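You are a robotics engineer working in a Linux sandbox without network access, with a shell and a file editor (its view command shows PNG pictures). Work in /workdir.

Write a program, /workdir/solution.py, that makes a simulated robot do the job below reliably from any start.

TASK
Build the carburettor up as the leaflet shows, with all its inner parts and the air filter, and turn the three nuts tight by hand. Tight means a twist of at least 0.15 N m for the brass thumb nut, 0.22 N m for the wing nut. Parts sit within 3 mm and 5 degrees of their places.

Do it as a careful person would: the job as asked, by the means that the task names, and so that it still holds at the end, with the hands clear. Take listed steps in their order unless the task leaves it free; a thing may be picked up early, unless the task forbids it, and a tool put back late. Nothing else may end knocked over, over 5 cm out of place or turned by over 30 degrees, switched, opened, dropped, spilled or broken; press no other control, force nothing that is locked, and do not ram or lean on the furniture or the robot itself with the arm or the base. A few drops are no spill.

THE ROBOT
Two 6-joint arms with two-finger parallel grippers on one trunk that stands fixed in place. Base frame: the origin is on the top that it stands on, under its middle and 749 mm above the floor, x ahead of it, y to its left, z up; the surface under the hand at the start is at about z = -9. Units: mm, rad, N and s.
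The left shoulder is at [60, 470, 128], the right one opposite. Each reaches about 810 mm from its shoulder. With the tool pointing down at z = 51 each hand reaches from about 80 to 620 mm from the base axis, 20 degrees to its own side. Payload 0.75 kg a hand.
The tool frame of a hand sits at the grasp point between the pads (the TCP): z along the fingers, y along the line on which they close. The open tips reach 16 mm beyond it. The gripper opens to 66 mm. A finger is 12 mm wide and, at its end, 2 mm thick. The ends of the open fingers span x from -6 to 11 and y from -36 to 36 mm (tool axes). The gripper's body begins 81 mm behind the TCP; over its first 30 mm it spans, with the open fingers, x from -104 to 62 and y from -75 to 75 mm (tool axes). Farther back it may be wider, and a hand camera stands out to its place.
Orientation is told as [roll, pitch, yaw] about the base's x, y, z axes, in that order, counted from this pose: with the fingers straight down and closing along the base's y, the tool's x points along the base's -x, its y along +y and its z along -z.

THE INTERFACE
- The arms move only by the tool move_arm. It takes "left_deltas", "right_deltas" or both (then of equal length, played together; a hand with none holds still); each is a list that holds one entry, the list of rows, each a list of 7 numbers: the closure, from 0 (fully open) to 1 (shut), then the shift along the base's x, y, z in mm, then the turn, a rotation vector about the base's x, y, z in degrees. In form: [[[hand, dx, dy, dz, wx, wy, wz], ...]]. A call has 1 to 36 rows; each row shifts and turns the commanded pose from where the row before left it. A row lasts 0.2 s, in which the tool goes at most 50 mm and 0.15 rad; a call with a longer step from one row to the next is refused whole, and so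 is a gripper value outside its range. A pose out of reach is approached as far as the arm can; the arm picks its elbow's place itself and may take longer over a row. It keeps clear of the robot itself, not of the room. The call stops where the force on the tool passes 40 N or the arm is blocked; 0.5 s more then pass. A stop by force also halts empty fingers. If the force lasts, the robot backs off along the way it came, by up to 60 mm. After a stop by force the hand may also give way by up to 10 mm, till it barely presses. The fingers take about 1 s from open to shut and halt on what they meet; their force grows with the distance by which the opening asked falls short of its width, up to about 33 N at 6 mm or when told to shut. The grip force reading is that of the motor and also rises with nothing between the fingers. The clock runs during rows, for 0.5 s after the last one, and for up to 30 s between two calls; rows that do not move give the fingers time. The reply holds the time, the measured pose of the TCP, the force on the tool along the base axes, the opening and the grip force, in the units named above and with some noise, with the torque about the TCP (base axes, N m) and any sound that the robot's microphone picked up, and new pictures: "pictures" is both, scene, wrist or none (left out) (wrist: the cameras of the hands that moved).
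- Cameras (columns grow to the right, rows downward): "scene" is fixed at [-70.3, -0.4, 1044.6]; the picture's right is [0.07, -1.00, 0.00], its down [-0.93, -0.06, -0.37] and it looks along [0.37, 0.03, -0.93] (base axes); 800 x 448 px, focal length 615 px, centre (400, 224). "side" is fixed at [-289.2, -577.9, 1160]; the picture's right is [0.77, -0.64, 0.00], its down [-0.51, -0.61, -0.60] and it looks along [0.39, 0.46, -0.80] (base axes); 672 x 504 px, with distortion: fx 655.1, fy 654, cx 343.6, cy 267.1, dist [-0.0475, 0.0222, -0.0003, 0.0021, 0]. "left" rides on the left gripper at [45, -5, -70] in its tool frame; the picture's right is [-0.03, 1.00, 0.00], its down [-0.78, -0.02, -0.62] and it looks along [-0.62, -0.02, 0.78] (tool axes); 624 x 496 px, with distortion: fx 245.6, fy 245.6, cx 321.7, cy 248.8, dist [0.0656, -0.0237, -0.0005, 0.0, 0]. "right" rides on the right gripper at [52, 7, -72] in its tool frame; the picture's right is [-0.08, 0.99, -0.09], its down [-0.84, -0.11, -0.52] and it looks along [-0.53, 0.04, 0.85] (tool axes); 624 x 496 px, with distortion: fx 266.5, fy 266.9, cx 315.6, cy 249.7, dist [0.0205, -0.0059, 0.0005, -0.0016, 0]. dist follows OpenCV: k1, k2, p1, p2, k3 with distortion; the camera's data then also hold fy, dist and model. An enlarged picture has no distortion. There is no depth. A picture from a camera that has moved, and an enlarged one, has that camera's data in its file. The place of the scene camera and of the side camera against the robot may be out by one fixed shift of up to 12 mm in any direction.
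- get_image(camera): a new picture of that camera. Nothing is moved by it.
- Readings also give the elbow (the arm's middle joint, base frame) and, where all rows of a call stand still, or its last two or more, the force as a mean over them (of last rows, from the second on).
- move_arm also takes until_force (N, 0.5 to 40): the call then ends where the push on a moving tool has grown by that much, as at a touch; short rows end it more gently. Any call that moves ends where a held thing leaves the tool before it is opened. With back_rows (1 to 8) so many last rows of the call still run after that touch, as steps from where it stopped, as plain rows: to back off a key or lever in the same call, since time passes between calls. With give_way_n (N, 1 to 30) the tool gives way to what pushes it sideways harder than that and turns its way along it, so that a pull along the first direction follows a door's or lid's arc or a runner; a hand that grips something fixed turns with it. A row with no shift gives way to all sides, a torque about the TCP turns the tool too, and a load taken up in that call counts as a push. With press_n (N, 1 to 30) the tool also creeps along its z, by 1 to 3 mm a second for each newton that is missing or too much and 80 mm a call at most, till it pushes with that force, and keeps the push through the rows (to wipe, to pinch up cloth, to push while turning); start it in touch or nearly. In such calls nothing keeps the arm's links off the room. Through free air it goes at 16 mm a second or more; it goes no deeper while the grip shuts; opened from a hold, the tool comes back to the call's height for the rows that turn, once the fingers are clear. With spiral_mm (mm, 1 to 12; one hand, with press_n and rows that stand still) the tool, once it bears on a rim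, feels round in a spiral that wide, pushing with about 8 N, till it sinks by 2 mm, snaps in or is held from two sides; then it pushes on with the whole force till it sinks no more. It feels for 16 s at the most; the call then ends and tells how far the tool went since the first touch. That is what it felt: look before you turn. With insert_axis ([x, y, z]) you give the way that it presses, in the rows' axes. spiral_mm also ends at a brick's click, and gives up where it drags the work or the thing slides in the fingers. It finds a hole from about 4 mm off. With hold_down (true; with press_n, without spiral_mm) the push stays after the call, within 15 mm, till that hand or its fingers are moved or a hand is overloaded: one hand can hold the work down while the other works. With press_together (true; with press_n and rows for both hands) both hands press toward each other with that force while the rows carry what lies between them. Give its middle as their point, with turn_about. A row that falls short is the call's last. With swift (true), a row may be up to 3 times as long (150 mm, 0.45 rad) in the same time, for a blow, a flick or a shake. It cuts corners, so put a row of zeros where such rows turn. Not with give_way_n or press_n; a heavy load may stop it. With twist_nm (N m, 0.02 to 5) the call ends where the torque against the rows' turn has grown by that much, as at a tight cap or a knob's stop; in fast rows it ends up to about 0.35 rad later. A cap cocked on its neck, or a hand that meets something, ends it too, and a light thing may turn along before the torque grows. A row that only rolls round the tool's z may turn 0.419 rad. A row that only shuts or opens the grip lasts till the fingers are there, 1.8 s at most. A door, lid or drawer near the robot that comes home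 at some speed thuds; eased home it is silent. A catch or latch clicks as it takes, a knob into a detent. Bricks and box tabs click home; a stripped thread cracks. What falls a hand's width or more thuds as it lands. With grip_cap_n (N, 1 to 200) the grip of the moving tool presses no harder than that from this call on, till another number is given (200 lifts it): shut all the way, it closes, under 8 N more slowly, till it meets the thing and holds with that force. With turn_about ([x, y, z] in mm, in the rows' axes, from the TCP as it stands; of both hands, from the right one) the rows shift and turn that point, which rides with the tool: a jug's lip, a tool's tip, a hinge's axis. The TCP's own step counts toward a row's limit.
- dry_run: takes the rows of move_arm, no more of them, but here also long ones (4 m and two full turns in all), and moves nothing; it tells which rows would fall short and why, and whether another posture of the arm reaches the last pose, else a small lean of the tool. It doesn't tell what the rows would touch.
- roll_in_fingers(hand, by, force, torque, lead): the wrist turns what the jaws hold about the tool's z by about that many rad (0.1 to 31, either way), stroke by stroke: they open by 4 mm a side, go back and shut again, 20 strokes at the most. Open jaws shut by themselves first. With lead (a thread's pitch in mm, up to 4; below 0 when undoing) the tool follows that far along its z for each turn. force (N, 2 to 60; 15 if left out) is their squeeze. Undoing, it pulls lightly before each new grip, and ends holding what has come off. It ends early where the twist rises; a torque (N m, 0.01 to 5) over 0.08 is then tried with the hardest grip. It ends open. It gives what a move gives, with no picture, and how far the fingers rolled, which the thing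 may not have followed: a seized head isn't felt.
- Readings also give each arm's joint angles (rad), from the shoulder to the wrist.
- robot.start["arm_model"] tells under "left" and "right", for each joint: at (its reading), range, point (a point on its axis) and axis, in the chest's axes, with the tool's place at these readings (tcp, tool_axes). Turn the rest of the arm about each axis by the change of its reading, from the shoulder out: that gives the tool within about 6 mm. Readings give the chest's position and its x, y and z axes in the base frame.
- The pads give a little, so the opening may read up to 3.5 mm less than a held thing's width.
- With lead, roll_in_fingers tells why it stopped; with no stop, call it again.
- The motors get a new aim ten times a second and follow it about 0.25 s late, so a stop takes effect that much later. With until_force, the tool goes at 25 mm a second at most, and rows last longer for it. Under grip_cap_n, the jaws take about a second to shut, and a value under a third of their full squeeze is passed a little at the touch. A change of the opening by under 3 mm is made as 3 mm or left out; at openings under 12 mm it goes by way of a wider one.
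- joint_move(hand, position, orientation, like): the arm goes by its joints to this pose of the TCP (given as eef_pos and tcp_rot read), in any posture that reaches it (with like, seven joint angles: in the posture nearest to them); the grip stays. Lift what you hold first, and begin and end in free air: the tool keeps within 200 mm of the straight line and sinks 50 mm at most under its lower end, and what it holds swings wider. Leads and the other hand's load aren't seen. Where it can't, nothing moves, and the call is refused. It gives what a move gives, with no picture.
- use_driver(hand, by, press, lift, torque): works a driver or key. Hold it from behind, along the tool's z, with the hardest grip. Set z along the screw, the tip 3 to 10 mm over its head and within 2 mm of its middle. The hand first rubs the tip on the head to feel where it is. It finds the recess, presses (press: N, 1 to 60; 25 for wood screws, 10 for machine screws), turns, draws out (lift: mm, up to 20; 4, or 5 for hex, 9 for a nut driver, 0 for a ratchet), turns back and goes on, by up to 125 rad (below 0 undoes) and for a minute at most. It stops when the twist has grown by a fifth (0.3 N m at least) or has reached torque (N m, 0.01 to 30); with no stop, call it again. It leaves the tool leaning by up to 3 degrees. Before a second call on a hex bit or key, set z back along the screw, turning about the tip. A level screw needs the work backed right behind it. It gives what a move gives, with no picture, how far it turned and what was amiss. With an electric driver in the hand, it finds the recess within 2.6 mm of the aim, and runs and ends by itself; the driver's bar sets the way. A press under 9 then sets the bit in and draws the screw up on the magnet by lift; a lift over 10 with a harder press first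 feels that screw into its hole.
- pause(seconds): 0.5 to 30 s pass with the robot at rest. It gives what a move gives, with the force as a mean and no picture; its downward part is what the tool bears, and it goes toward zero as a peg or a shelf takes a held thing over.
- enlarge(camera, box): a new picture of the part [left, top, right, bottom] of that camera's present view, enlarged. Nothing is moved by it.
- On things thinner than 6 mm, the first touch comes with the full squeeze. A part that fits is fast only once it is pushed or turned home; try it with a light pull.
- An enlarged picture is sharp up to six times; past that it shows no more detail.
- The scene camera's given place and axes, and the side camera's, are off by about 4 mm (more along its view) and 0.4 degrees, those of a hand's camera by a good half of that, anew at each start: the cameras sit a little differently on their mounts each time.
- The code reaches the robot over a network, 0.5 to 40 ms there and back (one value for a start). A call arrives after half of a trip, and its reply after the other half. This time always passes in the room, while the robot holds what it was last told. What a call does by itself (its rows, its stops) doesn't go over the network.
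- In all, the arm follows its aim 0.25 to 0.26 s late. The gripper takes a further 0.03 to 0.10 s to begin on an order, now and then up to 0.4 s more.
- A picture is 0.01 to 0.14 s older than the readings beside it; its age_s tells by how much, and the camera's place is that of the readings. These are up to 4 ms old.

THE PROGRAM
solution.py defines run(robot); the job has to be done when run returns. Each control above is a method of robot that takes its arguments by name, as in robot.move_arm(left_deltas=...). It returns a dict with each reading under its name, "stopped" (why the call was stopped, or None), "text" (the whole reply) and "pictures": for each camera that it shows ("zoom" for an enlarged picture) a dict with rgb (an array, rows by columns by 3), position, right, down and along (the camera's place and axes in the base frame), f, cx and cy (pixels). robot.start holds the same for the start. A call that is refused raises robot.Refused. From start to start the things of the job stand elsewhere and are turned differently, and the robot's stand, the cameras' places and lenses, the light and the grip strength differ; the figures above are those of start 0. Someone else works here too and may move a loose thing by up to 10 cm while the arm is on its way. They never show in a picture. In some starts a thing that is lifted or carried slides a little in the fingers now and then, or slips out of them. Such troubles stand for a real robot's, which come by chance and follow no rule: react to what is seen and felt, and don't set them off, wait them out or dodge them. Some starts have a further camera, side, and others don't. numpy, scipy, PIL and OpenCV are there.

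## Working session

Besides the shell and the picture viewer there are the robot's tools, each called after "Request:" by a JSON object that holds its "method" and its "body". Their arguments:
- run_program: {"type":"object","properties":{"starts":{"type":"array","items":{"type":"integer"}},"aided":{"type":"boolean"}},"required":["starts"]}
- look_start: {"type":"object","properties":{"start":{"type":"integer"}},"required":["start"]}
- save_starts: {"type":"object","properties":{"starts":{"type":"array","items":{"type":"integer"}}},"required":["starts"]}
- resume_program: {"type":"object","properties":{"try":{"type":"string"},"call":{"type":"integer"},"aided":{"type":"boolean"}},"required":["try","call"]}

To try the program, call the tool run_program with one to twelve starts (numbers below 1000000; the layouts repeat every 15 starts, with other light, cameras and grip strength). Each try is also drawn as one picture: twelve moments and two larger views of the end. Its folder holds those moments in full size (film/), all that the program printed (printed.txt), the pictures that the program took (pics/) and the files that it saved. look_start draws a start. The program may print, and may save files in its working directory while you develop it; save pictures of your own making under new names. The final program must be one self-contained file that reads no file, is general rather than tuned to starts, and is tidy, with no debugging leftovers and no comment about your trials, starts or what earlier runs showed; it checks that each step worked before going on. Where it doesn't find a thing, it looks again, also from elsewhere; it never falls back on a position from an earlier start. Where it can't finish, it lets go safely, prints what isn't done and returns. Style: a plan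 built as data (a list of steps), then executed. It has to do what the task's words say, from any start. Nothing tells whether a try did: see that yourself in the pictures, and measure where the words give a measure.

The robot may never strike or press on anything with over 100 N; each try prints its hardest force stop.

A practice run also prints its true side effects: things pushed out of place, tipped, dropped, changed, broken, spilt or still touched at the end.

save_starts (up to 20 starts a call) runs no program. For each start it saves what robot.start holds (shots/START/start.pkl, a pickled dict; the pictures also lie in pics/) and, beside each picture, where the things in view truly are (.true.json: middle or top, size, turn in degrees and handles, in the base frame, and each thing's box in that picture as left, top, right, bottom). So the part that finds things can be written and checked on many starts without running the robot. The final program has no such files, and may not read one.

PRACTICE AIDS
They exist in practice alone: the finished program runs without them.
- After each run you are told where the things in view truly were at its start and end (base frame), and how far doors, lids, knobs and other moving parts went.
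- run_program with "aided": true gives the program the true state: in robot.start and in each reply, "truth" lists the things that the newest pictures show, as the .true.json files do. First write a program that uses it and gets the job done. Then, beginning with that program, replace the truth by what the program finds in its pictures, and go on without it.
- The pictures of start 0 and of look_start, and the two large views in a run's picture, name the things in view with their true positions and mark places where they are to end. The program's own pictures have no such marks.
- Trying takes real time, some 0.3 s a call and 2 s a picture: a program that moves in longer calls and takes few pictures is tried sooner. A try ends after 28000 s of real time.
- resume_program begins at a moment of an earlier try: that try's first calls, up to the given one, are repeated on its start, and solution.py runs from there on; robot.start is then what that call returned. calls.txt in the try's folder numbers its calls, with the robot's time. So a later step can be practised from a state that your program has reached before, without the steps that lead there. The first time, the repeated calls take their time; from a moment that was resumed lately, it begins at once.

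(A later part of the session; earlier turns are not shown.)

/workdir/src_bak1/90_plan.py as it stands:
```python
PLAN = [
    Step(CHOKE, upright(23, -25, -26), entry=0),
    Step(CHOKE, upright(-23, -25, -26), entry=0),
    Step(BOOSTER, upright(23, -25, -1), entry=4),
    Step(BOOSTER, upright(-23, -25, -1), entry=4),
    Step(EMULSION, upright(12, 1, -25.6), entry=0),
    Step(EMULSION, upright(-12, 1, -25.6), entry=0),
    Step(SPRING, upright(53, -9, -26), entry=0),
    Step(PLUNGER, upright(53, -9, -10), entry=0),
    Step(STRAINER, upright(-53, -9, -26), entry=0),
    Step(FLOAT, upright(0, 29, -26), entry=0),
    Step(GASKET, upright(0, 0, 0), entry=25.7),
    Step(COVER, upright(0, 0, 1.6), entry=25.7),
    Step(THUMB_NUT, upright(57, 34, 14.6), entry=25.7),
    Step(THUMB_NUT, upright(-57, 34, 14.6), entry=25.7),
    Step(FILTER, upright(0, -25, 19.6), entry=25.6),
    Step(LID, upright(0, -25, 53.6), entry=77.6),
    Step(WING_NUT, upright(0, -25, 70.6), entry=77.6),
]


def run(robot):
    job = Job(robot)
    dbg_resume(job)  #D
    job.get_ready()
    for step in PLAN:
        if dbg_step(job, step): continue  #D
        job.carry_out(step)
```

```bash
cd /workdir && cat src/15_kinematics.py src/25_parts.py src/50_arm.py src/75_scout.py
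```

```text
# ---------------------------------------------------------------------------------------------
# Kinematics of the two arms
# ---------------------------------------------------------------------------------------------

SHOULDERS = {"left": np.array([60.0, 470, 128]), "right": np.array([60.0, -470, 128])}
LINKS = [((0, 0, 0), 2), ((0, 0, 0), 1), ((59.55, 0, 300), 1),
         ((200, 0, 0), 0), ((100, 0, 0), 1), ((70, 0, 0), 0)]
FLANGE = pose((129.8, 0, 0), (0, np.pi / 2, 0))
JOINT_RANGE = np.array([[-2.6, -1.7, -1.48, -2.0, 0.35, -2.98], [2.6, 1.16, 1.5, 2.0, 2.14, 2.98]])
FINGERS_DOWN = pose(turn=(0, np.pi, 0))


def link_frames(side, joints):
    """The frames of the six joints, and last that of the tool."""
    frames = [pose(SHOULDERS[side])]
    for (offset, axis), angle in zip(LINKS, joints):
        frames.append(frames[-1] @ pose(offset, np.eye(3)[axis] * angle))
    return frames[1:] + [frames[-1] @ FLANGE]


def tool_at(side, joints):
    return link_frames(side, joints)[-1]


def jacobian(side, joints, point=(0, 0, 0)):
    """How each joint (the columns) shifts this point of the tool, and turns the tool."""
    *frames, tool = link_frames(side, joints)
    axes = np.array([frame[:3, axis] for frame, (_, axis) in zip(frames, LINKS)])
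    return np.c_[np.cross(axes, apply(tool, point) - np.array(frames)[:, :3, 3]), axes].T


def joints_for(side, tool):
    """The joint angles for this pose of the tool; past its reach, those of the stretched arm."""
    x, y, z = tool[:3, 3] - 199.8 * tool[:3, 2] - SHOULDERS[side]
    upper, fore = np.hypot(59.55, 300), 300
    span = np.clip(norm((x, y, z)), 50, upper + fore - 0.01)
    heading, rise = np.arctan2(y, x), np.arctan2(z, np.hypot(x, y))
    lift = rise + np.arccos((upper ** 2 + span ** 2 - fore ** 2) / (2 * upper * span))
    dip = np.arccos((fore ** 2 + span ** 2 - upper ** 2) / (2 * fore * span)) - rise
    shoulder = np.arctan2(300, 59.55) - lift
    wrist = (upright(yaw=heading) @ pose(turn=(0, dip, 0)))[:3, :3].T @ tool[:3, :3] @ FLANGE[:3, :3].T
    return np.array([heading, shoulder, dip - shoulder, np.arctan2(wrist[1, 0], -wrist[2, 0]),
                     np.arccos(np.clip(wrist[0, 0], -1, 1)), np.arctan2(wrist[0, 1], wrist[0, 2])])


def read_pose(reading, side):
    turn = Rotation.from_euler("xyz", reading[side + "_tcp_rot"]).as_matrix()
    return pose(reading[side + "_eef_pos"], turn) @ FINGERS_DOWN


# ---------------------------------------------------------------------------------------------
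# The parts, at scale 1: z up from the foot (the body: from its top face), x along the body
# ---------------------------------------------------------------------------------------------

ROUND = 24
FIRM = 200.0


@dataclass
class Grip:
    """Where the fingertips hold a part. They close along its y, turned by yaw."""
    width: float
    z: float
    x: float = 0.0
    y: float = 0.0
    yaw: float = 0.0
    room: float = 7.0
    cost: float = 0.0


@dataclass(eq=False)
class Kind:
    """A kind of part.

    turns: how many ways round it looks the same. mark: a round feature to search for first.
    sway: how far it may lean after a fall. push and twist: what it takes to make it fast.
    """
    name: str
    colours: str
    prisms: list
    grips: list = ()
    turns: int = ROUND
    mark: list = None
    mark_play: float = 3.0
    twin_marks: bool = False
    levels: tuple = (0,)
    sway: float = np.pi
    squeeze: float = FIRM
    push: float = 0.0
    twist: float = 0.0
    weight: float = 0.03


ALONG_X, ALONG_Y = (0, np.pi / 2, 0), (np.pi / 2, 0, 0)
DECK, CHAMBER, HORN = Outline(69, 49, 8), Outline(38.1, 15.1, y=29), upright(y=-25)

BODY = Kind("body", "grey", [
    Prism(-30, 0, DECK, (*pair(18.15, 23, -25), *pair(8.4, 53, -9), *pair(4.3, 12, 1), CHAMBER), blind=True),
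    *[Prism(0, 25.7, stud) for stud in pair(2.95, 57, 34)], Prism(-70, -67, Outline(80, 60.8))],
    turns=1, mark=[Prism(0, 0, circle(18.15, 23, -25))], mark_play=4, twin_marks=True, levels=(70,))
CHOKE = Kind("choke tube", "grey", [tube(0, 30, 17.6, 14.2, 0.75)], [Grip(35.2, 22)], sway=1.6)
BOOSTER = Kind("booster venturi", "brass", [
    tube(5, 15, 17.6, 13, 0.65), tube(2, 14.5, 6, 3.9), tube(0, 5, 13.6, 11),
    *[Prism(11, 13.4, Outline(3.3, 1.1, x=9.5), frame=upright(yaw=k * 120 * DEG)) for k in range(3)]],
    [Grip(35.2, 8)], turns=3, mark=[tube(5, 15, 17.6, 13)])
EMULSION = Kind("emulsion tube", "brass", [tube(0, 25.6, 4), tube(25.6, 37, 6, 0, 0.8)],
                [Grip(12, 29.5)])
SPRING = Kind("pump spring", "grey", [tube(0, 16, 7.75, 5.65)], [Grip(15.5, 11)], sway=1.6, squeeze=15)
PLUNGER = Kind("pump plunger", "grey brass", [tube(0, 9.1, 7.6, 0, 0.65), tube(12, 21, 6, 0, 0.65)],
               [Grip(12, 14)], push=13)
STRAINER = Kind("fuel strainer", "white", [tube(0, 25.4, 7.3), tube(25.4, 36, 7.85, 0, 0.5)],
                [Grip(15.7, 29.5)], squeeze=12)
FLOAT = Kind("float", "brass", [
    tube(-35.9, 18.5, 13.9, 0, 1.9, pose((0, 0, 15.5), ALONG_X) @ np.diag([1.1, 1, 1, 1])),
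    Prism(21.7, 22.8, Outline(7.7, 7.9, x=26.2)), tube(-13.4, 13.4, 1.25, frame=pose((33.9, 0, 23), ALONG_Y))],
    [Grip(27.4, 12, x=-3)], turns=1, mark=[Prism(15, 16, circle(13.9, -9))], mark_play=16,
    sway=1, squeeze=15)
GASKET = Kind("gasket", "green", [
    Prism(0, 1.6, DECK, (*pair(18.4, 23, -25), *pair(8.75, 53, -9), *pair(6.6, 12, 1),
                         *pair(3.55, 57, 34), CHAMBER))],
    [*[Grip(21, -3, x=x, y=3.4, room=5) for x in (-23, 23)],
     Grip(30.9, -3, x=53.5, y=21, yaw=np.pi / 2, room=5, cost=12)],
    turns=1, mark=[Prism(0, 1.6, circle(18.4, 23, -25))], mark_play=6, twin_marks=True, levels=(11, 0),
    sway=0.5, squeeze=12)
COVER = Kind("top cover", "grey", [
    Prism(0, 11.9, DECK, (*pair(18.8, 23, -25), *pair(9, 53, -9), *pair(3.5, 57, 34))),
    Prism(11.9, 15, Outline(40.4, 18.2, y=28.6)), Prism(11.9, 17, circle(60.8), pair(18.8, 23, 0), frame=HORN),
    tube(17, 22, 44, 42.3, frame=HORN), Prism(17, 35, Outline(3, 19.5), frame=HORN),
    tube(34, 76.2, 2.95, 0, 1, HORN)],
    [Grip(39, 25, y=-25), Grip(6, 23, y=-15, yaw=np.pi / 2, cost=0.5)],
    turns=1, mark=[tube(17, 17, 60.8, frame=HORN), tube(22, 22, 43, frame=HORN)], mark_play=5,
    sway=0.5, weight=0.3)
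THUMB_NUT = Kind("thumb nut", "brass", [tube(0, 5.4, 6.8, 3.3), tube(5.4, 18.3, 9.85, 3.3)],
                 [Grip(19.4, 9)], twist=0.15)
FILTER = Kind("filter element", "orange brass",
              [tube(0, 3.3, 59.5, 45.5), tube(3.3, 33.7, 59.4, 47.4), tube(33.7, 38, 59.5, 45.5)],
              [Grip(14, 24, y=52.5)], sway=0.6, squeeze=15)
LID = Kind("filter lid", "grey",
           [tube(0, 5, 44), tube(5, 6.2, 62), tube(6.2, 16.9, 18.9, 0, 1.5), tube(16.9, 16.9, 3.8)],
           [Grip(37.4, 9.5)], sway=0.7)
WING_NUT = Kind("wing nut", "grey", [
    tube(0, 9.9, 7.4, 3.35, 0.6),
    *[Prism(-3.5, 3.5, Outline(6.1, 1.45), frame=upright(yaw=yaw) @ pose((10.4, 0, 10), (0, -0.95, 0)))
      for yaw in (0, np.pi)]],
    [Grip(14.8, 3.5), Grip(33.5, 7.5, yaw=np.pi / 2, cost=5)],
    turns=2, mark=[tube(0, 9.9, 7.4, 3.35)], twist=0.22)

RACK_SLOTS = [(EMULSION, upright(-55, 0, 4)), (EMULSION, upright(-19, 0, 4)),
              (SPRING, upright(19, 0, 4)), (PLUNGER, upright(57, 0, 4))]
RACK = Kind("rack", "wood", [
    Prism(0, 4, Outline(81.5, 14.7)),
    Prism(4, 9.7, Outline(72, 14.7), (circle(5, -55), circle(5, -19), circle(8.6, 19), circle(8.8, 57)))],
    turns=1, mark=[tube(9, 10, 12)], mark_play=60)


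# ---------------------------------------------------------------------------------------------
# One arm. Its joints sag, and friction holds each of them until the command leads it by some
# slack. So moves are planned for the joints, and each command is given the lead that it needs.
# ---------------------------------------------------------------------------------------------

WIDE_OPEN = 66.0
FAST, SLOW, CREEP = 34.0, 8.0, 3.0
DOWN = [0, 0, -1]
STIFFNESS = 1.3
FINGERTIP = np.array([3.4, 0, 16])

# What makes up the lead: usual values and their deviations, in thousandths.
LEAD_TERMS = {
    "aim": ([0] * 6, [3000, 3000, 7000, 12, 12, 8]),
    "rest": ([0, 4, 11.4, 0, 0, 0], [1, 3, 3, 1, 1, 1]),
    "slack": ([2, 14, 7, 2.3, 3.5, 2], [1, 4, 2, 1, 1.2, 1]),
    "sag": ([0, -58, -59, -60, -60, 0], [0, 12, 5, 20, 20, 0]),
    "load": ([0, -40, -60, -150, -150, 0], [0, 30, 40, 100, 100, 0]),
}


class Mishap(Exception):
    """Something did not go as it should; the step may be tried again."""


class Lead:
    """How far each joint's command has to lead it: a linear model under a Kalman filter."""

    def __init__(self, side):
        usual, deviations = np.array(list(LEAD_TERMS.values())).transpose(1, 0, 2).reshape(2, -1) / 1000
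        self.side, self.state, self.spread = side, usual, np.diag(deviations ** 2)

    def forget_aim(self, doubt):
        """The aim that the robot holds is now known only this well, from 0 (exactly) to 1."""
        self.state[:6] = self.spread[:6] = self.spread[:, :6] = 0
        self.spread[:6, :6] = np.diag(doubt * np.array(LEAD_TERMS["aim"][1]) / 1000) ** 2

    def terms(self, joints, way, weight):
        at_tips, levers = jacobian(self.side, joints), -jacobian(self.side, joints, (0, 0, -100))[2] / 1000
        friction = np.array([1, 0.2 + 2 * abs(levers[1]), 1, 1, 1, 1])
        return np.hstack([np.linalg.pinv(at_tips), np.eye(6), np.diag(way * friction), np.diag(levers),
                          np.diag(-weight * at_tips[2] / 1000)])

    def learn(self, terms, leads, noise, travelled):
        self.spread[6:12, 6:12] += np.eye(6) * 1e-6 * min(0.1 + 3 * travelled, 2)
        expected = terms @ self.spread @ terms.T + np.eye(len(leads)) * noise ** 2
        gain = self.spread @ terms.T @ np.linalg.inv(expected)
        self.state = self.state + gain @ (leads - terms @ self.state)
        self.spread = self.spread - gain @ terms @ self.spread


class Arm:
    def __init__(self, robot, side, calibration):
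        self.robot, self.side, self.calibration = robot, side, calibration
        self.read(robot.start)
        self.aim, self.lead, self.way = read_pose(robot.start, side), Lead(side), np.zeros(6)
        self.closure = float(np.clip(1 - self.gap / WIDE_OPEN, 0, 1))
        self.moment, self.halt, self.load = 0, None, None

    def read(self, reply):
        self.joints = joints_for(self.side, read_pose(reply, self.side))
        self.gap = reply[self.side + "_finger_gap"]

    def offsets(self, joints):
        return self.calibration.offsets(self.side, joints, self.moment)

    @property
    def tool(self):
        """Where the tool truly is."""
        return tool_at(self.side, self.joints + self.offsets(self.joints))

    def joints_at(self, tool):
        """What the joints read when the tool truly has this pose."""
        joints = joints_for(self.side, tool)
        return joints - self.offsets(joints - self.offsets(joints))

    def after(self, reply, pressed=False):
        """Takes in the reply to a move. After a stop or a press the robot has an aim of its own."""
        self.read(reply)
        self.moment += 1
        dbg_reply(self, reply)  #D
        self.halt = reply["stopped"] or ("out of reach" if "out of reach" in reply["text"] else None)
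        if pressed or self.halt:
            self.lead.forget_aim(1.0)
            self.aim, self.way = read_pose(reply, self.side) if pressed else self.easy_aim(), np.zeros(6)

    def easy_aim(self):
        """The aim under which the arm stays where it is and pushes on nothing."""
        return tool_at(self.side, self.joints + self.lead.terms(self.joints, np.zeros(6), 0) @ self.lead.state)

    def fix_aim(self):
        """Rows only shift the aim; a move by the joints sets it, so that it is known exactly."""
        angles = Rotation.from_matrix((self.aim @ FINGERS_DOWN)[:3, :3]).as_euler("xyz")
        with suppress(self.robot.Refused):
            reply = self.robot.joint_move(hand=self.side, position=self.aim[:3, 3].tolist(),
                                          orientation=angles.tolist())
            self.lead.forget_aim(0.02)
            self.after(reply)

    def send(self, aims, **options):
        """Commands the aims one after the other, in rows that are short enough."""
        rows = []
        for aim in aims:
            change = difference(aim, self.aim)
            rolls = norm(change[:3]) < 0.04 and norm(np.cross(change[3:], aim[:3, 2])) < 0.001
            for left in range(int(max(norm(change[:3]) / 48, norm(change[3:]) / (0.4 if rolls else 0.145))) + 1, 0, -1):
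                shift, turn = (difference(aim, self.aim) / left).reshape(2, 3)
                shift, turn = shift.round(1), turn.round(4)
                rows.append([self.closure, *shift.tolist(), *(turn / DEG).tolist()])
                self.aim = nudged(self.aim, np.r_[shift, turn])
        for first in range(0, len(rows), 36):
            reply = self.robot.move_arm(**{self.side + "_deltas": [rows[first:first + 36]]}, **options)
            self.after(reply, "press_n" in options)
            if self.halt:
                break
        return reply

    def follow(self, path, careful=True, free=True):
        """Takes the joints along the path, a row for each entry. A free move touches nothing."""
        command, start, joints, aims = joints_for(self.side, self.aim), self.joints, self.joints, []
        weight, run = self.load.kind.weight if self.load else 0.0, np.zeros(6)
        for target in path:
            moving = np.abs(target - joints) > 4e-4
            turning = moving & (np.sign(target - joints) != self.way)
            self.way = np.where(moving, np.sign(target - joints), self.way)
            terms = self.lead.terms(target, self.way, weight)
            lead, run = terms @ self.lead.state, run * ~turning + moving * np.abs(target - joints)
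            if careful and turning.any():
                aims.append(tool_at(self.side, np.where(moving, joints + lead, command)))
            command, joints = np.where(moving, target + lead, command), np.where(moving, target, joints)
            aims.append(tool_at(self.side, command))
        self.send(aims + aims[-1:])
        if self.halt:
            raise Mishap(f"the {self.side} arm did not get there ({self.halt})")
        dbg("   follow", self.side[0], len(aims), "miss", difference(tool_at(self.side, self.joints), tool_at(self.side, joints))[:3], "q", 1e3 * (joints - self.joints), "way", self.way * (run > 0), "aim", self.lead.state[:6] * [1, 1, 1, 1e3, 1e3, 1e3], level=2)  #D
        dbg_data("follow", self.side, command, self.joints, self.way, run, weight, careful, free, self.lead.state.copy())  #D
        if free and np.abs(joints - self.joints).max() < 0.08:
            self.lead.learn(terms[run > 0.003], (command - self.joints)[run > 0.003],
                            0.002 if careful else 0.003, norm(joints - start))

    def slide(self, goal, step=SLOW, free=True):
        """Moves the tool in a straight line, by so many mm a row. Returns what is left to go."""
        start = self.tool
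        change, offsets = difference(goal, start), self.offsets(self.joints)
        count = int(max(norm(change[:3]), 150 * norm(change[3:])) / step) + 1
        self.follow([joints_for(self.side, nudged(start, change * (k + 1) / count)) - offsets
                     for k in range(count)], free=free)
        return difference(goal, tool_at(self.side, self.joints + offsets))

    def rise(self, height, step=SLOW, free=True):
        return self.slide(raised(self.tool, height), step, free)

    def run_up(self, goal):
        """A change of posture that lifts the tool off the goal and in which every joint takes part."""
        joints = joints_for(self.side, goal)

        def enough(change):
            return np.sign(change + 0.001) * np.maximum(np.abs(change), 0.007)

        change = enough(joints_for(self.side, raised(goal, 7)) - joints)
        slopes = jacobian(self.side, joints, (0, 0, 25))[:2]
        change[3:5] -= np.linalg.solve(slopes[:, 3:5], slopes @ change)
        return enough(change)

    def settle(self, goal, within):
        """Brings the tool to the goal. Short steps stick, so each try starts afresh from above."""
        target, back = self.joints_at(goal), self.run_up(goal)
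        if norm(difference(goal, self.tool)[:3]) > 15:
            self.slide(raised(goal, 7), 1.5 * SLOW)
        for attempt in range(5):
            self.follow([target + share * back for share in (1, 1, 0.66, 0.33, 0)])
            left = difference(tool_at(self.side, target), tool_at(self.side, self.joints))
            if max(norm(left[:2]), abs(left[2]) / 3) < within * (1 + attempt / 4):
                break
        dbg("  settled", attempt + 1, left[:3], level=2)  #D

    def feel_for_hole(self):
        """Presses down in a small spiral, and eases off again."""
        self.send([self.aim] * 12, press_n=8, insert_axis=DOWN, spiral_mm=2)
        dbg("  pressed", self.tool[:3, 3])  #D
        self.send([self.aim] * 8, press_n=1, insert_axis=DOWN)

    def push(self, goal, force):
        """Pushes down to the goal with about this force, and counters the drift of the soft joints."""
        depth = self.tool[2, 3] - goal[2, 3] + force / STIFFNESS
        for down in [2] * int(depth / 2) + [0]:
            drift = difference(goal, self.tool) * (1, 1, 0, 1, 1, 0)
            self.send([nudged(raised(self.aim, -down), drift)])
            dbg("    push", difference(self.tool, goal) * [1, 1, 1, 57, 57, 57], level=2)  #D
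            if self.halt:
                break
        self.relax()

    def relax(self):
        self.way = np.zeros(6)
        self.send([self.easy_aim()])

    def roll(self, angle, step=0.39, **options):
        """Turns the tool about its own axis. Returns the torque that opposes a clockwise turn."""
        turns = np.linspace(0, angle, int(abs(angle) / step) + 2)[1:]
        reply = self.send([self.aim @ upright(yaw=turn) for turn in turns], **options)
        self.way[5] = 0
        return -self.tool[:3, 2] @ reply[self.side + "_ft_torque"]

    def holds(self, width):
        return width - 4.5 < self.gap < width + 2.5

    def open_to(self, gap):
        self.closure = float(np.clip(1 - gap / WIDE_OPEN, 0, 1))
        self.send([self.aim])

    def shut(self, squeeze):
        self.closure = 1.0
        self.send([self.aim] * 3, grip_cap_n=squeeze)


# ---------------------------------------------------------------------------------------------
# Scouting: moving the hands about to find the body and the parts
# ---------------------------------------------------------------------------------------------

PARKED = {"left": upright(300, 660, 290, 0.6) @ FINGERS_DOWN, "right": upright(300, -640, 290, -0.6) @ FINGERS_DOWN}
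CALIBRATION_VIEWS = [(0, 130, 200, 0.3), (0, 45, 190, 0), (1.3, 45, 180, 0), (-1.3, 45, 180, 0), (0.7, 130, 150, 0.45)]


class Scout:
    def __init__(self, robot):
        self.robot, self.bench = robot, Bench(robot)

    def park(self, arm):
        if norm(difference(PARKED[arm.side], arm.tool)) > 40:
            travel(self.bench, arm, PARKED[arm.side])

    def go(self, arm, goal, *later):
        """Takes an arm to the goal. The other one makes way for that, and for these later poses."""
        bench, other = self.bench, self.bench.other(arm)
        route = plan_route(bench, arm, goal)
        tools = [raised(tool, 30) for tool in (goal, *later)]
        if route[0] < 0 or clearance(bench, [(BULK, other.tool)], tools, WIDE_OPEN, arm.load) < 30:
            self.park(other)
            route = None
        travel(bench, arm, goal, route)

    def get_ready(self):
        bench = self.bench
        for arm in bench.arms.values():
            arm.follow(joint_path(arm.side, [arm.joints, lifted(arm.side, arm.joints, 290, 0),
                                             joints_for(arm.side, PARKED[arm.side])]), careful=False)
            arm.fix_aim()
        pictures = {camera: bench.overview(camera) for camera in bench.fixed}
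        if not bench.find_body(pictures.values()):
            raise Mishap("the carburettor's body is not in sight")
        for camera in bench.fixed:
            bench.look_at_body(camera, bench.body[:3, 3], 100, doubt=12)
        bench.find_leaflet(pictures.values())
        for arm in bench.arms.values():
            self.calibrate(arm)
            self.park(arm)
        dbg("calibrated", bench.body[:3, 3], yaw_of(bench.body) / DEG, "scale", 100 * bench.scale, "level", bench.level, len(bench.calibration.sightings), *[bench.calibration.value(s + " joints") / DEG for s in SHOULDERS])  #D
        for camera, picture in pictures.items():
            picture.frame = bench.camera_frame(camera)
        bench.find_leaflet(pictures.values())
        bench.take_stock(list(pictures.values()))

    def calibrate(self, arm):
        """Looks at the body from several sides, and at the fingers against it."""
        bench, fingers = self.bench, 0
        arm.open_to(WIDE_OPEN)
        for k, (turn, back, up, tilt) in enumerate(CALIBRATION_VIEWS):
            point = bench.body[:3, 3]
            heading = heading_to(arm.side, point)
            tools = [upright(*point, heading) @ pose(turn=(0, -lean, 0)) @ viewpoint((0, 0, 0), turn, back, up, tilt)
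                     for lean in np.arange(0, 0.9, 0.1)]
            tools = [tool for tool in tools if strain(arm.side, tool) < 3
                     and clearance(bench, bench.obstacles(arm), [tool], WIDE_OPEN) > 25]
            if not tools:
                continue
            travel(bench, arm, tools[0])
            bench.look_at_body(arm.side, point, 110 if k < 2 else 85, doubt=(18, 12, 8, 5, 5)[k])
            if fingers < 2:
                fingers += bench.look_at_fingers(arm)

    def hover(self, point, distance, turn=0.0):
        """Brings a free hand's camera to look down at the point from this far. Returns that arm."""
        bench = self.bench
        options = [(arm, viewpoint(point, heading_to(arm.side, point) + turn + extra,
                                   distance * np.sin(0.38 + tilt), distance * np.cos(0.38 + tilt), tilt),
                    4 * abs(tilt) + abs(extra))
                   for arm in bench.arms.values() if not arm.load
                   for extra in (0, 0.7, -0.7, 1.5, -1.5, 2.4, -2.4) for tilt in (0, 0.25, 0.5, -0.3)]
        cost, best = cheapest(
            [(cost + strain(arm.side, tool), (arm, tool)) for arm, tool, cost in options],
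            lambda one: crowding(clearance(bench, bench.things(), [one[1]], WIDE_OPEN) - 15, 20))
        if cost == NEVER:
            return None
        arm, tool = best
        arm.closure = 0.0
        self.go(arm, tool)
        return arm

    def views(self, near):
        """Pictures to search in: around the point, from the fixed cameras, then all over the bench."""
        bench = self.bench
        first = [] if near is None else [(np.r_[near[:2], bench.level], turn) for turn in (0, 1.2)]
        sweep = sorted(at_height(lattice((150, 150), (450, 150)) + (270, 0), bench.level),
                       key=lambda point: point[1] if near is None else norm(point - near))
        for point, turn in first + [(None, 0)] + [(point, 0) for point in sweep]:
            if point is None:
                for arm in bench.arms.values():
                    self.park(arm)
                yield [bench.overview(camera) for camera in bench.fixed]
            elif arm := self.hover(point, 270, turn):
                yield [bench.look(arm.side, point, 140)]

    def confirm(self, thing):
        """Looks closely at what may be a part, and corrects its pose and likeness."""
        bench, radius = self.bench, self.bench.solid(thing.kind).radius
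        point = bench.middle(thing)
        arm = self.hover(point, 160 + radius) or self.hover(point, 270)
        if not arm:
            return False
        picture = bench.look(arm.side, point, radius + 45)
        area = at_height(lattice((25, 1.5), (25, 1.5)) + point[:2], bench.level)
        thing.likeness, thing.frame = max(candidates(picture, thing.kind, bench.scale, area, 3),
                                          key=itemgetter(0), default=(0, thing.frame))
        dbg_pic(picture, [(bench.solid(thing.kind), thing.frame)], f"confirm {thing.kind.name} {thing.likeness:.2f} {thing.frame[:3, 3]}")  #D
        return thing.likeness > 0.45

    def trace(self, step, frame):
        """Looks from three sides for the step's part, fallen from this pose. Returns it, or None."""
        bench, pictures, solid = self.bench, [], self.bench.solid(step.kind)
        point = apply(frame, solid.middle)
        point[2] = (point[2] + bench.level) / 2
        for turn in 1.4, -1.4, 0:
            arm = self.hover(point, 240, turn)
            if arm and norm(point - bench.body[:3, 3]) < 90:
                pictures += bench.looks_at_body([arm.side], point, 125, [(solid, bench.seat(step))], pieces=2)
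            elif arm:
                pictures.append(bench.look(arm.side, point, 125, pieces=2))
        if not pictures:
            return None
        dbg_trace(self, step, frame, pictures)  #D
        thing = bench.fallen(step.kind, frame, pictures, bench.seat(step))
        for picture in pictures: dbg_pic(picture, [(bench.solid(step.kind), thing.frame)], f"trace {thing.likeness:.2f} {bench.middle(thing)} lean {lean_of(thing.frame) / DEG:.0f}", level=1 + (picture is not pictures[-1]))  #D
        return thing if thing.likeness > 0.45 else None

    def search(self, step, near):
        """Looks all over for the step's part, which may stand upright or lie anyhow."""
        bench, kind, traced = self.bench, step.kind, []
        for pictures in self.views(near):
            areas = [bench.free_area(picture) for picture in pictures]
            found = bench.survey(pictures, kind, areas)
            for picture in pictures: dbg_pic(picture, [(bench.solid(kind), t.frame) for t in found], f"search {[round(t.likeness, 2) for t in found]} {bench.blots(picture, bench.free_area(picture), kind).round()}")  #D
            for thing in found[:3]:
                if self.confirm(thing):
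                    return thing
            for point in np.concatenate([bench.blots(*view, kind) for view in zip(pictures, areas)]):
                if all(norm(point - one) > 50 for one in traced):
                    traced.append(point)
                    if thing := self.trace(step, pose(point)):
                        return thing
        raise Mishap(f"the {kind.name} is nowhere to be seen")
```

```bash
cd /workdir && cat dev/debug.py dev/lib.py | cut -c1-220
```

```text
import time as _time
np.set_printoptions(precision=2, suppress=True, linewidth=220)
_S = dict(n=0, t=0.0, calls=0, log=None)
def dbg(*a, level=1):
    text = " ".join(f"{x:.2f}" if isinstance(x, (float, np.floating)) else str(x) for x in a)
    text = text.replace("np.float64", "").replace("array", "")
    lead = len(text) - len(text.lstrip())
    text = text[:lead] + " ".join(text.split())
    if _S["log"] is None: _S["log"] = open("log.txt", "w")
    _S["log"].write(f"{level}|{_S['calls']}|{text}\n"); _S["log"].flush()
def dbg_reply(arm, r):
    _S["t"] = r["time_s"]
    known = ("time_s", "left_", "right_", "chest", "left joints", "right joints")
    extra = [l for l in r["text"].splitlines() if l.strip() and not l.startswith(known)]
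    dbg("    reply", arm.side[0], "F", r[arm.side + "_force"], "T", r[arm.side + "_ft_torque"], "gap", arm.gap, r[arm.side + "_grasp_force"], level=3)
    if r["stopped"] or extra: dbg("    TEXT", r["stopped"], extra, level=1 if r["stopped"] or len(extra) > 1 else 3)
def dbg_data(*a):
    import pickle
    with open("data.pkl", "ab") as f: pickle.dump((_S["calls"],) + a, f)
def dbg_pic(p, items, txt="", level=1):
    m = p.rgb[:, :, ::-1].copy()
    m[::2, ::2][p.masked[::2, ::2] > 0] = (90, 0, 90)
    for i, (s, f) in enumerate(items):
        P, _, w = s.edges(f, p)
        for u, ww in zip(p.project(P), w):
            if abs(u).max() < 5000: cv2.circle(m, tuple((u * 16).round().astype(int).tolist()), 12, [(0, 0, 255), (255, 255, 0), (255, 0, 255)][i % 3], -1, cv2.LINE_AA, 4)
    _S["n"] += 1
    t = f"{_S['n']} " + " ".join(txt.split())
    cv2.putText(m, t, (4, 16), 0, .55, (0, 0, 0), 3); cv2.putText(m, t, (4, 16), 0, .55, (0, 255, 255), 1)
    cv2.imwrite("d%03d.jpg" % _S["n"], m, [cv2.IMWRITE_JPEG_QUALITY, 85])
    dbg("  pic", t, level=level)
    import pickle
    with open("pics.pkl", "ab") as f: pickle.dump((_S["n"], _S["calls"], txt, p.frame, p.focal, p.centre, cv2.imencode(".png", p.masked)[1], [(s.scale if hasattr(s, "scale") else 0, fr) for s, fr in items]), f)
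import pickle as _pk, io as _io, base64 as _b64, zlib as _zl
def _names(): return {id(v): k for k, v in globals().items() if isinstance(v, (Kind, type)) and getattr(v, "__module__", None) == Kind.__module__}
def dbg_save(job, name):
    names = _names()
    class P(_pk.Pickler):
        def persistent_id(s, o):
            if o is job.robot: return "robot"
            if o is job.bench.lenses: return "lenses"
            if o is job.bench.solids: return "empty"
            if isinstance(o, Step): return "step%d" % [x is o for x in PLAN].index(True)
            return names.get(id(o))
        def reducer_override(s, o):
            if id(type(o)) in names:
                import copyreg
                return copyreg._reconstructor, (type(o), object, None), {k: v for k, v in o.__dict__.items() if k not in ("rims", "core", "skin")}
            return NotImplemented
    with open(name, "wb") as f: P(f).dump(job.__dict__)
def dbg_resume(job):
    if not STATE:
        return False
    class U(_pk.Unpickler):
        def persistent_load(s, k): return {"robot": job.robot, "lenses": job.bench.lenses, "empty": {}}[k] if k in ("robot", "lenses", "empty") else PLAN[int(k[4:])] if k.startswith("step") else globals()[k]
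    state = U(_io.BytesIO(_zl.decompress(_b64.b64decode(STATE)))).load()
    state["bench"].__dict__ = {**job.bench.__dict__, **state["bench"].__dict__}
    for side, a in state["bench"].arms.items(): a.__dict__ = {**job.bench.arms[side].__dict__, **a.__dict__}; a.read(job.robot.start)
    job.__dict__.update(state)
    if not len(job.bench.bare_spots):
        job.bench.bare_spots = at_height(lattice((180, 15), (300, 15)) + (280, 0), job.bench.level); job.bench.bare_spots = job.bench.free_spots(25)
    return True
def dbg_step(job, step):
    k = [s is step for s in PLAN].index(True)
    if k == LAST + 1 or FIRST <= k <= LAST:
        dbg(f"STEP {k} {step.kind.name} t={_S['t']:.0f} cpu={_time.process_time():.0f}")
        dbg_save(job, f"state{k}.pkl")
    return not FIRST <= k <= LAST
def dbg_trace(job, step, frame, pictures):
    k = _S["traces"] = _S.get("traces", 0) + 1
    dbg_save(job, f"trace{k}.pkl")
    rows = [(cv2.imencode(".png", p.rgb)[1], p.frame, p.focal, p.centre, cv2.imencode(".png", p.masked)[1]) for p in pictures]
    _pk.dump(([s is step for s in PLAN].index(True), frame, rows), open(f"tracepics{k}.pkl", "wb"))
    dbg("  TRACE", k, f"cpu={_time.process_time():.0f}")
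def dbg_drop(job, arm, step, where):
    if not DROPS: return
    k = [s is step for s in PLAN].index(True)
    rng = np.random.default_rng([k, int(abs(job.robot.start["left_eef_pos"][0]) * 10)])
    if k in _S.setdefault("dropped", []) or rng.random() > DROPS or ("lift", "seat")[rng.random() < 0.5] != where: return
    _S["dropped"].append(k)
    small = job.bench.solid(step.kind).radius < 22
    lean = rng.uniform(-1, 1) * (0.7 if small and where == "lift" else 0.12)
    tip = pose(FINGERTIP)
    goal = pose(np.r_[rng.normal(0, 2, 2), rng.uniform(-5, 15) if where == "seat" else 5]) @ arm.tool @ tip @ pose(turn=(0, lean, 0)) @ inverse(tip)
    if strain(arm.side, goal) < NEVER: arm.slide(goal)
    dbg("DROP", where, lean / DEG)
    arm.open_to(arm.gap + 9); job.robot.pause(seconds=0.5); arm.shut(step.kind.squeeze)
    raise Mishap("dropped for a test")
if DROPS:
    _tighten, _check = Job.tighten, Job.check_seat
    Job.tighten = lambda self, arm, cameras, step: self.regrip(arm, cameras, step)
    Job.check_seat = lambda self, arm, cameras, step: self.bench.seated.append((step.kind, raised(step.seat, 6))) if step.kind.twist else _check(self, arm, cameras, step)
class _Counted:
    def __init__(s, robot): s.robot, s.start, s.Refused = robot, robot.start, robot.Refused
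    def __getattr__(s, name):
        def call(**k):
            _S["calls"] += 1
            return getattr(s.robot, name)(**k)
        return call
_run = run
def run(robot):
    import traceback
    robot = _Counted(robot)
    if "left" not in robot.start.get("pictures", {}) or "scene" not in robot.start["pictures"]:
        robot.start = dict(robot.pause(seconds=0.5), pictures={})
        for c in ("scene", "side", "left", "right"):
            try:
                r = robot.get_image(camera=c); robot.start["pictures"][c] = r["pictures"][c]
            except Exception as e: pass
    try: _run(robot)
    except Exception: dbg("CRASH", traceback.format_exc()[-900:]); print(traceback.format_exc()[-600:])
    dbg(f"END t={_S['t']:.0f} cpu={_time.process_time():.0f}")
import os; os.environ["OMP_NUM_THREADS"]="1"; os.environ["OPENBLAS_NUM_THREADS"]="1"
import glob,pickle,sys,time
_src=''.join(open(f).read() for f in sorted(glob.glob('/workdir/src/[1-8]*.py')))
open('/workdir/dev/_all.py','w').write(_src)
def dbg(*a,level=1):
    if level<=VERB: print(*a)
VERB=0
def dbg_pic(*a,**k): pass
def dbg_reply(*a): pass
exec(compile(_src,'/workdir/dev/_all.py','exec'))
np.set_printoptions(precision=2,suppress=True,linewidth=200)
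def load(run):
    L=pickle.load(open(f'/workdir/runs/{run}/log.pkl','rb')); out={}
    for l in L:
        if 'pic' in l:
            l['path']=f'/workdir/runs/{run}/'+l['name']; out[int(l['name'][1:4])]=l
    return out
def getpic(l):
    d=dict(l['pic'],rgb=cv2.imread(l['path'])[:,:,::-1]); return Picture(d,camera_pose(d))
def draw(p,items,txt='',k=1):
    m=p.rgb[:,:,::-1].copy()
    if k!=1: m=cv2.resize(m,None,fx=k,fy=k,interpolation=cv2.INTER_CUBIC)
    for i,(s,f) in enumerate(items):
        P,_,w=s.edges(f,p)
        for u,ww in zip((p.project(P)+.5)*k-.5,w):
            if abs(u).max()<5000: cv2.circle(m,tuple((u*16).round().astype(int).tolist()),12,[(0,0,255),(255,0,255),(255,255,0)][i%3] if ww==1 else (255,80,0),-1,cv2.LINE_AA,4)
    cv2.putText(m,txt,(4,14),0,.45,(0,0,0),3); cv2.putText(m,txt,(4,14),0,.45,(0,255,255),1)
    return m
def sheet(ims,cols=3,name='a',sc=1):
    if sc!=1: ims=[cv2.resize(m,None,fx=sc,fy=sc,interpolation=cv2.INTER_AREA) for m in ims]
    h=max(m.shape[0] for m in ims); w=max(m.shape[1] for m in ims); rows=-(-len(ims)//cols)
    M=np.zeros((rows*h,cols*w,3),np.uint8)
    for i,m in enumerate(ims): M[i//cols*h:i//cols*h+m.shape[0],i%cols*w:i%cols*w+m.shape[1]]=m
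    cv2.imwrite('/workdir/v/'+name+'.png',M)
def toolpose(r,side): return pose(r[side+'_eef_pos'],Rotation.from_euler('xyz',r[side+'_tcp_rot']).as_matrix()@np.diag([-1.,1,-1]))

import json,io,copyreg
class _R: start=None
exec(open('/workdir/src/90_plan.py').read().split('def run')[0])
def state(run,k,name='state'):
    st=pickle.load(open(f'/workdir/shots/0/start.pkl','rb'))
    class U(pickle.Unpickler):
        def persistent_load(s,k): return {"robot":_R,"lenses":st['pictures'],"empty":{}}[k] if k in("robot","lenses","empty") else None if k.startswith('step') else globals()[k]
    b=U(open(f'/workdir/runs/{run}/{name}{k}.pkl','rb')).load()['bench']; b.__dict__.setdefault('failed_grasps',[]); return b
def zoom(run,call):
    d=json.load(open(f'/workdir/runs/{run}/pics/{call:03d}_zoom.json')); d['rgb']=cv2.imread(f'/workdir/runs/{run}/pics/{call:03d}_zoom.png')[:,:,::-1]; return d

import re
def zooms(run):
    calls=[int(l.split()[0]) for l in open(f'/workdir/runs/{run}/calls.txt') if 'enlarge' in l]
    fs=sorted(glob.glob(f'/workdir/runs/{run}/pics/*_zoom.png'),key=lambda f:int(f.split('/')[-1].split('_')[0]))
    return dict(zip(calls[-len(fs):],fs))
def views(run,step,words=('load','seat','inspect')):
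    """groups: (call, word, scale, frame, pictures)"""
    L=open(f'/workdir/runs/{run}/log.txt').read(); c0=int(re.search(rf'\|(\d+)\|STEP {step} ',L)[1]); m=re.search(rf'\|(\d+)\|STEP {step+1} ',L); c1=int(m[1]) if m else 1e9
    Z=zooms(run); f=open(f'/workdir/runs/{run}/pics.pkl','rb'); G={}
    off=len(open(f'/workdir/runs/{run}/calls.txt').read().splitlines())-int(L.splitlines()[-1].split('|')[1])
    while True:
        try: n,c,txt,frame,focal,centre,mask,items=pickle.load(f)
        except EOFError: break
        if not c0<c<=c1 or txt.split()[0] not in words: continue
        for k in (c,c-1,c-2):
            if k+off in Z:
                d=json.load(open(Z[k+off][:-3]+'json'))
                if abs(d['cx']-.5-centre[0])<.1 and abs(d['cy']-.5-centre[1])<.1 and abs(d['f']-focal[0])<.1: break
        else: continue
        d['rgb']=cv2.imread(Z[k+off])[:,:,::-1]; p=Picture(d,frame); p.masked=cv2.imdecode(mask,0); p.n=n
        G.setdefault(c,[c,txt.split()[0],*(items[0] if items else (0,None)),[]])[-1].append(p)
    return list(G.values())

def traced(run,k):
    i,frame,rows=pickle.load(open(f'/workdir/runs/{run}/tracepics{k}.pkl','rb')); P=[]
    for rgb,fr,focal,centre,mask in rows:
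        p=Picture(dict(rgb=cv2.imdecode(rgb,1),f=focal[0],fy=focal[1],cx=centre[0]+.5,cy=centre[1]+.5),fr); p.masked=cv2.imdecode(mask,0); P.append(p)
    return state(run,k,'trace'),PLAN[i],frame,P
```

```bash
cd /workdir && ./ev 025_start14 -1 16 | cut -c1-130 | grep -vE "seat 0|shut" | head -120
```

```text
41|  travel right [150.84 126.06 169.09] spare -6.80 rows 32
47|  travel right [ 300. -640. 290.] spare -1.09 rows 32
48|STEP 0 choke tube t=67
48|  plan choke tube 4.35 left [-0.73 0.02 0.66 0.06 0.88 -1.56] tilt 2.74
59|DROP lift 36.34
62|MISHAP dropped for a test
85|  pic 20 trace 0.73 [255.9 248.7 11.74] lean 1
85|  plan choke tube 4.30 left [-0.85 0.02 0.68 0.01 0.86 0.23] tilt 0.84
99|  travel right [162.92 -34.46 156.8 ] spare -20.45 rows 37
99|MISHAP the right arm has no free way
101|  travel right [162.92 -34.46 156.8 ] spare -20.45 rows 37
101|MISHAP the right arm has no free way
102|FAILED
102|  put down at [203.86 72.1 36.66] lean 0.00 hand 0.19
110|STEP 1 choke tube t=214
110|  plan choke tube 4.34 left [-1.23 0.37 0.16 -0. 1.05 1.01] tilt 0.00
124|DROP lift -14.08
127|MISHAP dropped for a test
150|  pic 27 trace 0.47 [168.82 134.11 51.54] lean 90
150|  plan choke tube inf
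150|  plan choke tube inf
150|MISHAP no hand can bring the choke tube to its seat
168|  pic 33 trace 0.49 [151.2 195.25 54.66] lean 2
168|STEP 2 booster venturi t=312
168|  plan booster venturi 0.08 left [-0.17 0.23 0.43 -0.01 0.9 0.46] tilt 0.58
173|MISHAP the booster venturi is not where it was
177|  plan booster venturi 0.78 left [-0.39 0.11 0.61 0.01 0.85 -0.98] tilt 0.61
188|DROP lift -25.58
191|MISHAP dropped for a test
214|  pic 42 trace 0.74 [418.52 338.7 4.49] lean 1
214|  plan booster venturi 0.15 left [-0.36 0.29 0.35 0.02 0.92 0.27] tilt 1.09
227|  travel right [163.2 -34.72 160.75] spare -20.21 rows 37
227|MISHAP the right arm has no free way
228|FAILED
228|  put down at [116.92 62.52 22.55] lean 0.00 hand 0.12
228|  travel left [116.92 62.52 62.55] spare -19.91 rows 20
228|STEP 3 booster venturi t=448
229|  travel right [188.41 -30.77 160.75] spare -21.01 rows 28
229|MISHAP the right arm has no free way
231|  travel right [183.51 -1.17 160.75] spare -21.80 rows 29
231|MISHAP the right arm has no free way
233|  travel right [183.51 -1.17 160.75] spare -21.80 rows 29
233|MISHAP the right arm has no free way
234|FAILED
234|  put down at [236.22 237.07 22.55] lean 0.00 hand 0.12
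237|STEP 4 emulsion tube t=469
238|  travel right [176.36 -13.62 156.91] spare -23.63 rows 29
238|MISHAP the right arm has no free way
240|  travel right [176.36 -13.62 156.91] spare -23.63 rows 29
240|MISHAP the right arm has no free way
242|  travel right [176.36 -13.62 156.91] spare -23.63 rows 29
242|MISHAP the right arm has no free way
243|FAILED
243|  put down at [231.85 120.41 22.55] lean 0.00 hand 0.12
252|STEP 5 emulsion tube t=512
252|  plan emulsion tube 0.65 left [-0.5 -0.25 0.93 -0.01 0.89 0.95] tilt 0.69
265|  travel right [191.75 -25.61 156.91] spare -22.80 rows 37
265|MISHAP the right arm has no free way
267|  travel right [197.28 -65.05 137.84] spare -11.15 rows 36
271|DROP seat -1.61
281|MISHAP the emulsion tube is not seen in its seat
299|  pic 56 trace 0.59 [148.06 192.25 38.34] lean 145
299|  plan emulsion tube inf
299|  plan emulsion tube inf
299|MISHAP no hand can bring the emulsion tube to its seat
299|FAILED
300|  travel right [ 300. -640. 290.] spare -12.30 rows 36
302|STEP 6 pump spring t=620
302|  plan pump spring 10.28 left [-0.67 -0.21 0.96 -0.01 0.81 0.79] tilt 0.69
314|DROP lift -35.85
317|MISHAP dropped for a test
340|  pic 61 trace 0.66 [222.25 342.26 7.1 ] lean 15
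340|  plan pump spring 11.29 left [-0.61 -0.26 1.03 -0.09 0.76 1.04] tilt 4.75
351|  travel left [115.19 124.68 127.35] spare -17.86 rows 11
351|MISHAP the left arm has no free way
352|  travel left [115.19 124.68 127.35] spare -17.86 rows 11
352|MISHAP the left arm has no free way
353|FAILED
353|  put down at [240.71 268.1 24.9 ] lean 0.00 hand 10.25
361|STEP 7 pump plunger t=733
361|  plan pump plunger 0.68 left [-0.84 -0.21 0.95 -0.01 0.83 0.87] tilt 0.69
373|  travel left [116.07 127.67 130.76] spare -5.57 rows 21
374|  travel right [156.65 -64.23 157.11] spare -3.26 rows 38
378|DROP seat 3.78
388|MISHAP the pump plunger is not seen in its seat
388|  travel right [ 300. -640. 290.] spare -2.06 rows 38
390|  travel left [ 85.94 156.11 198.12] spare -8.16 rows 9
408|  pic 75 trace 0.76 [111.72 134.98 69.44] lean 58
408|  plan pump plunger 3.22 left [-1.66 -0.16 0.77 0.62 0.7 -1.21] tilt 29.75
478|MISHAP the pump plunger is not seen in its seat
479|  travel left [ 86.56 155.04 196.16] spare -0.74 rows 15
497|  pic 106 trace 0.62 [117.37 126.61 58.28] lean 154
497|  plan pump plunger inf
497|  plan pump plunger inf
497|MISHAP no hand can bring the pump plunger to its seat
497|FAILED
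498|STEP 8 fuel strainer t=983
498|  plan fuel strainer 2.78 left [-0.27 -0.03 0.88 0. 1.34 -0.01] tilt 35.92
501|MISHAP the left arm did not get there (out of reach)
501|  plan fuel strainer 8.28 left [-0.26 0.21 0.78 0. 1.49 -0.01] tilt 52.29
502|MISHAP the left arm did not get there (out of reach)
502|  plan fuel strainer 10.28 left [-0.26 -0.16 0.97 0. 1.25 -0.01] tilt 28.29
505|MISHAP the left arm did not get there (out of reach)
505|FAILED
506|STEP 9 float t=997
506|  plan float 9.33 left [-0.83 0.25 0.39 -0. 0.93 1.79] tilt 0.06
522|DROP seat 2.50
532|STEP 10 gasket t=1045
532|  plan gasket 4.95 left [-2.01 0.54 0. 0.14 1.35 0.28] tilt 19.81
533|  travel left [-88. 96.68 61.77] spare -4.71 rows 21
546|DROP lift 3.57
549|MISHAP dropped for a test
572|  pic 119 trace 0.76 [-75.66 119.47 -3.58] lean 1
572|  plan gasket 6.52 left [-2.01 0.56 -0.02 0.11 1.35 0.28] tilt 19.08
572|  travel left [-94.47 95.31 59.35] spare -2.33 rows 18
584|  travel left [138.13 137.49 138.05] spare -21.39 rows 27
584|MISHAP the left arm has no free way
585|  travel left [138.13 137.49 138.05] spare -21.39 rows 27
585|MISHAP the left arm has no free way
586|FAILED
```

```bash
cd /workdir && ./lg 025_start14 1 -1 -1 | cut -c1-200 | tail -24; ls runs/025_start14 | head -20; ls shots | tr '\n' ' '
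```

```text
26|leaflet [((245.0), (-100.0), (295.0)), ((245.0), (-70.0), (340.0))]
29|  surprise left 27.36
30|  pic 4 fingers 0.70 [-0.9 1.8 0.53]
33|  pic 6 fingers 0.71 [-0.03 0.09 0.11]
41|  travel right [150.84 126.06 169.09] spare -6.80 rows 32
44|  pic 11 fingers 0.67 [-0.11 -5.68 -0.08]
47|  pic 13 fingers 0.69 [-0.08 -0.07 0.14]
47|  travel right [ 300. -640. 290.] spare -1.09 rows 32
48|calibrated [155.84 163.41 66.34] -128.00 scale 95.90 level -0.79 12 [ 3.26 -1.31 0.78 -7.97 0.42 1.08] [-1.22 -0.99 1.5 4.21 -1.15 -0.11]
48|leaflet [((265.0), (-100.0), (210.0)), ((265.0), (-85.0), (335.0))]
48|filter element [((0.78), ([458., 254., 22.]))]
48|filter lid [((0.78), ([172., -25., 7.])), ((0.47), ([ -91., -107., 5.]))]
48|gasket [((0.9), ([-69., 120., -1.]))]
48|top cover [((0.68), ([ -84., -112., 35.]))]
48|rack [((0.57), ([238., 352., 3.]))]
48|booster venturi [((0.68), ([415., 410., 7.])), ((0.63), ([363., 355., 6.]))]
48|choke tube [((0.74), ([286., 275., 13.])), ((0.65), ([133., 264., 13.])), ((0.29), ([334., 173., 14.]))]
48|fuel strainer [((0.69), ([175., 438., 17.])), ((0.49), ([362., -16., 16.]))]
48|thumb nut [((0.78), ([ 170., -177., 8.])), ((0.76), ([ 96., -176., 8.])), ((0.38), ([400., 407., 8.]))]
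48|float [((0.67), ([312., 196., 14.])), ((0.36), ([466., 310., 14.]))]
48|wing nut [((0.46), ([453., 446., 7.])), ((0.38), ([408., 41., 7.]))]
48|bare 251
48|  pic 14 stock
48|  pic 15 stock
calls.txt
d001.jpg
d002.jpg
d003.jpg
d004.jpg
d005.jpg
d006.jpg
d007.jpg
d008.jpg
d009.jpg
d010.jpg
d011.jpg
d012.jpg
d013.jpg
d014.jpg
d015.jpg
d016.jpg
d017.jpg
d018.jpg
d019.jpg
0 1 10 11 12 13 14 15 16 17 18 19 2 20 21 22 23 24 25 26 27 28 29 3 31 34 39 4 44 5 59 6 7 8 9 
```

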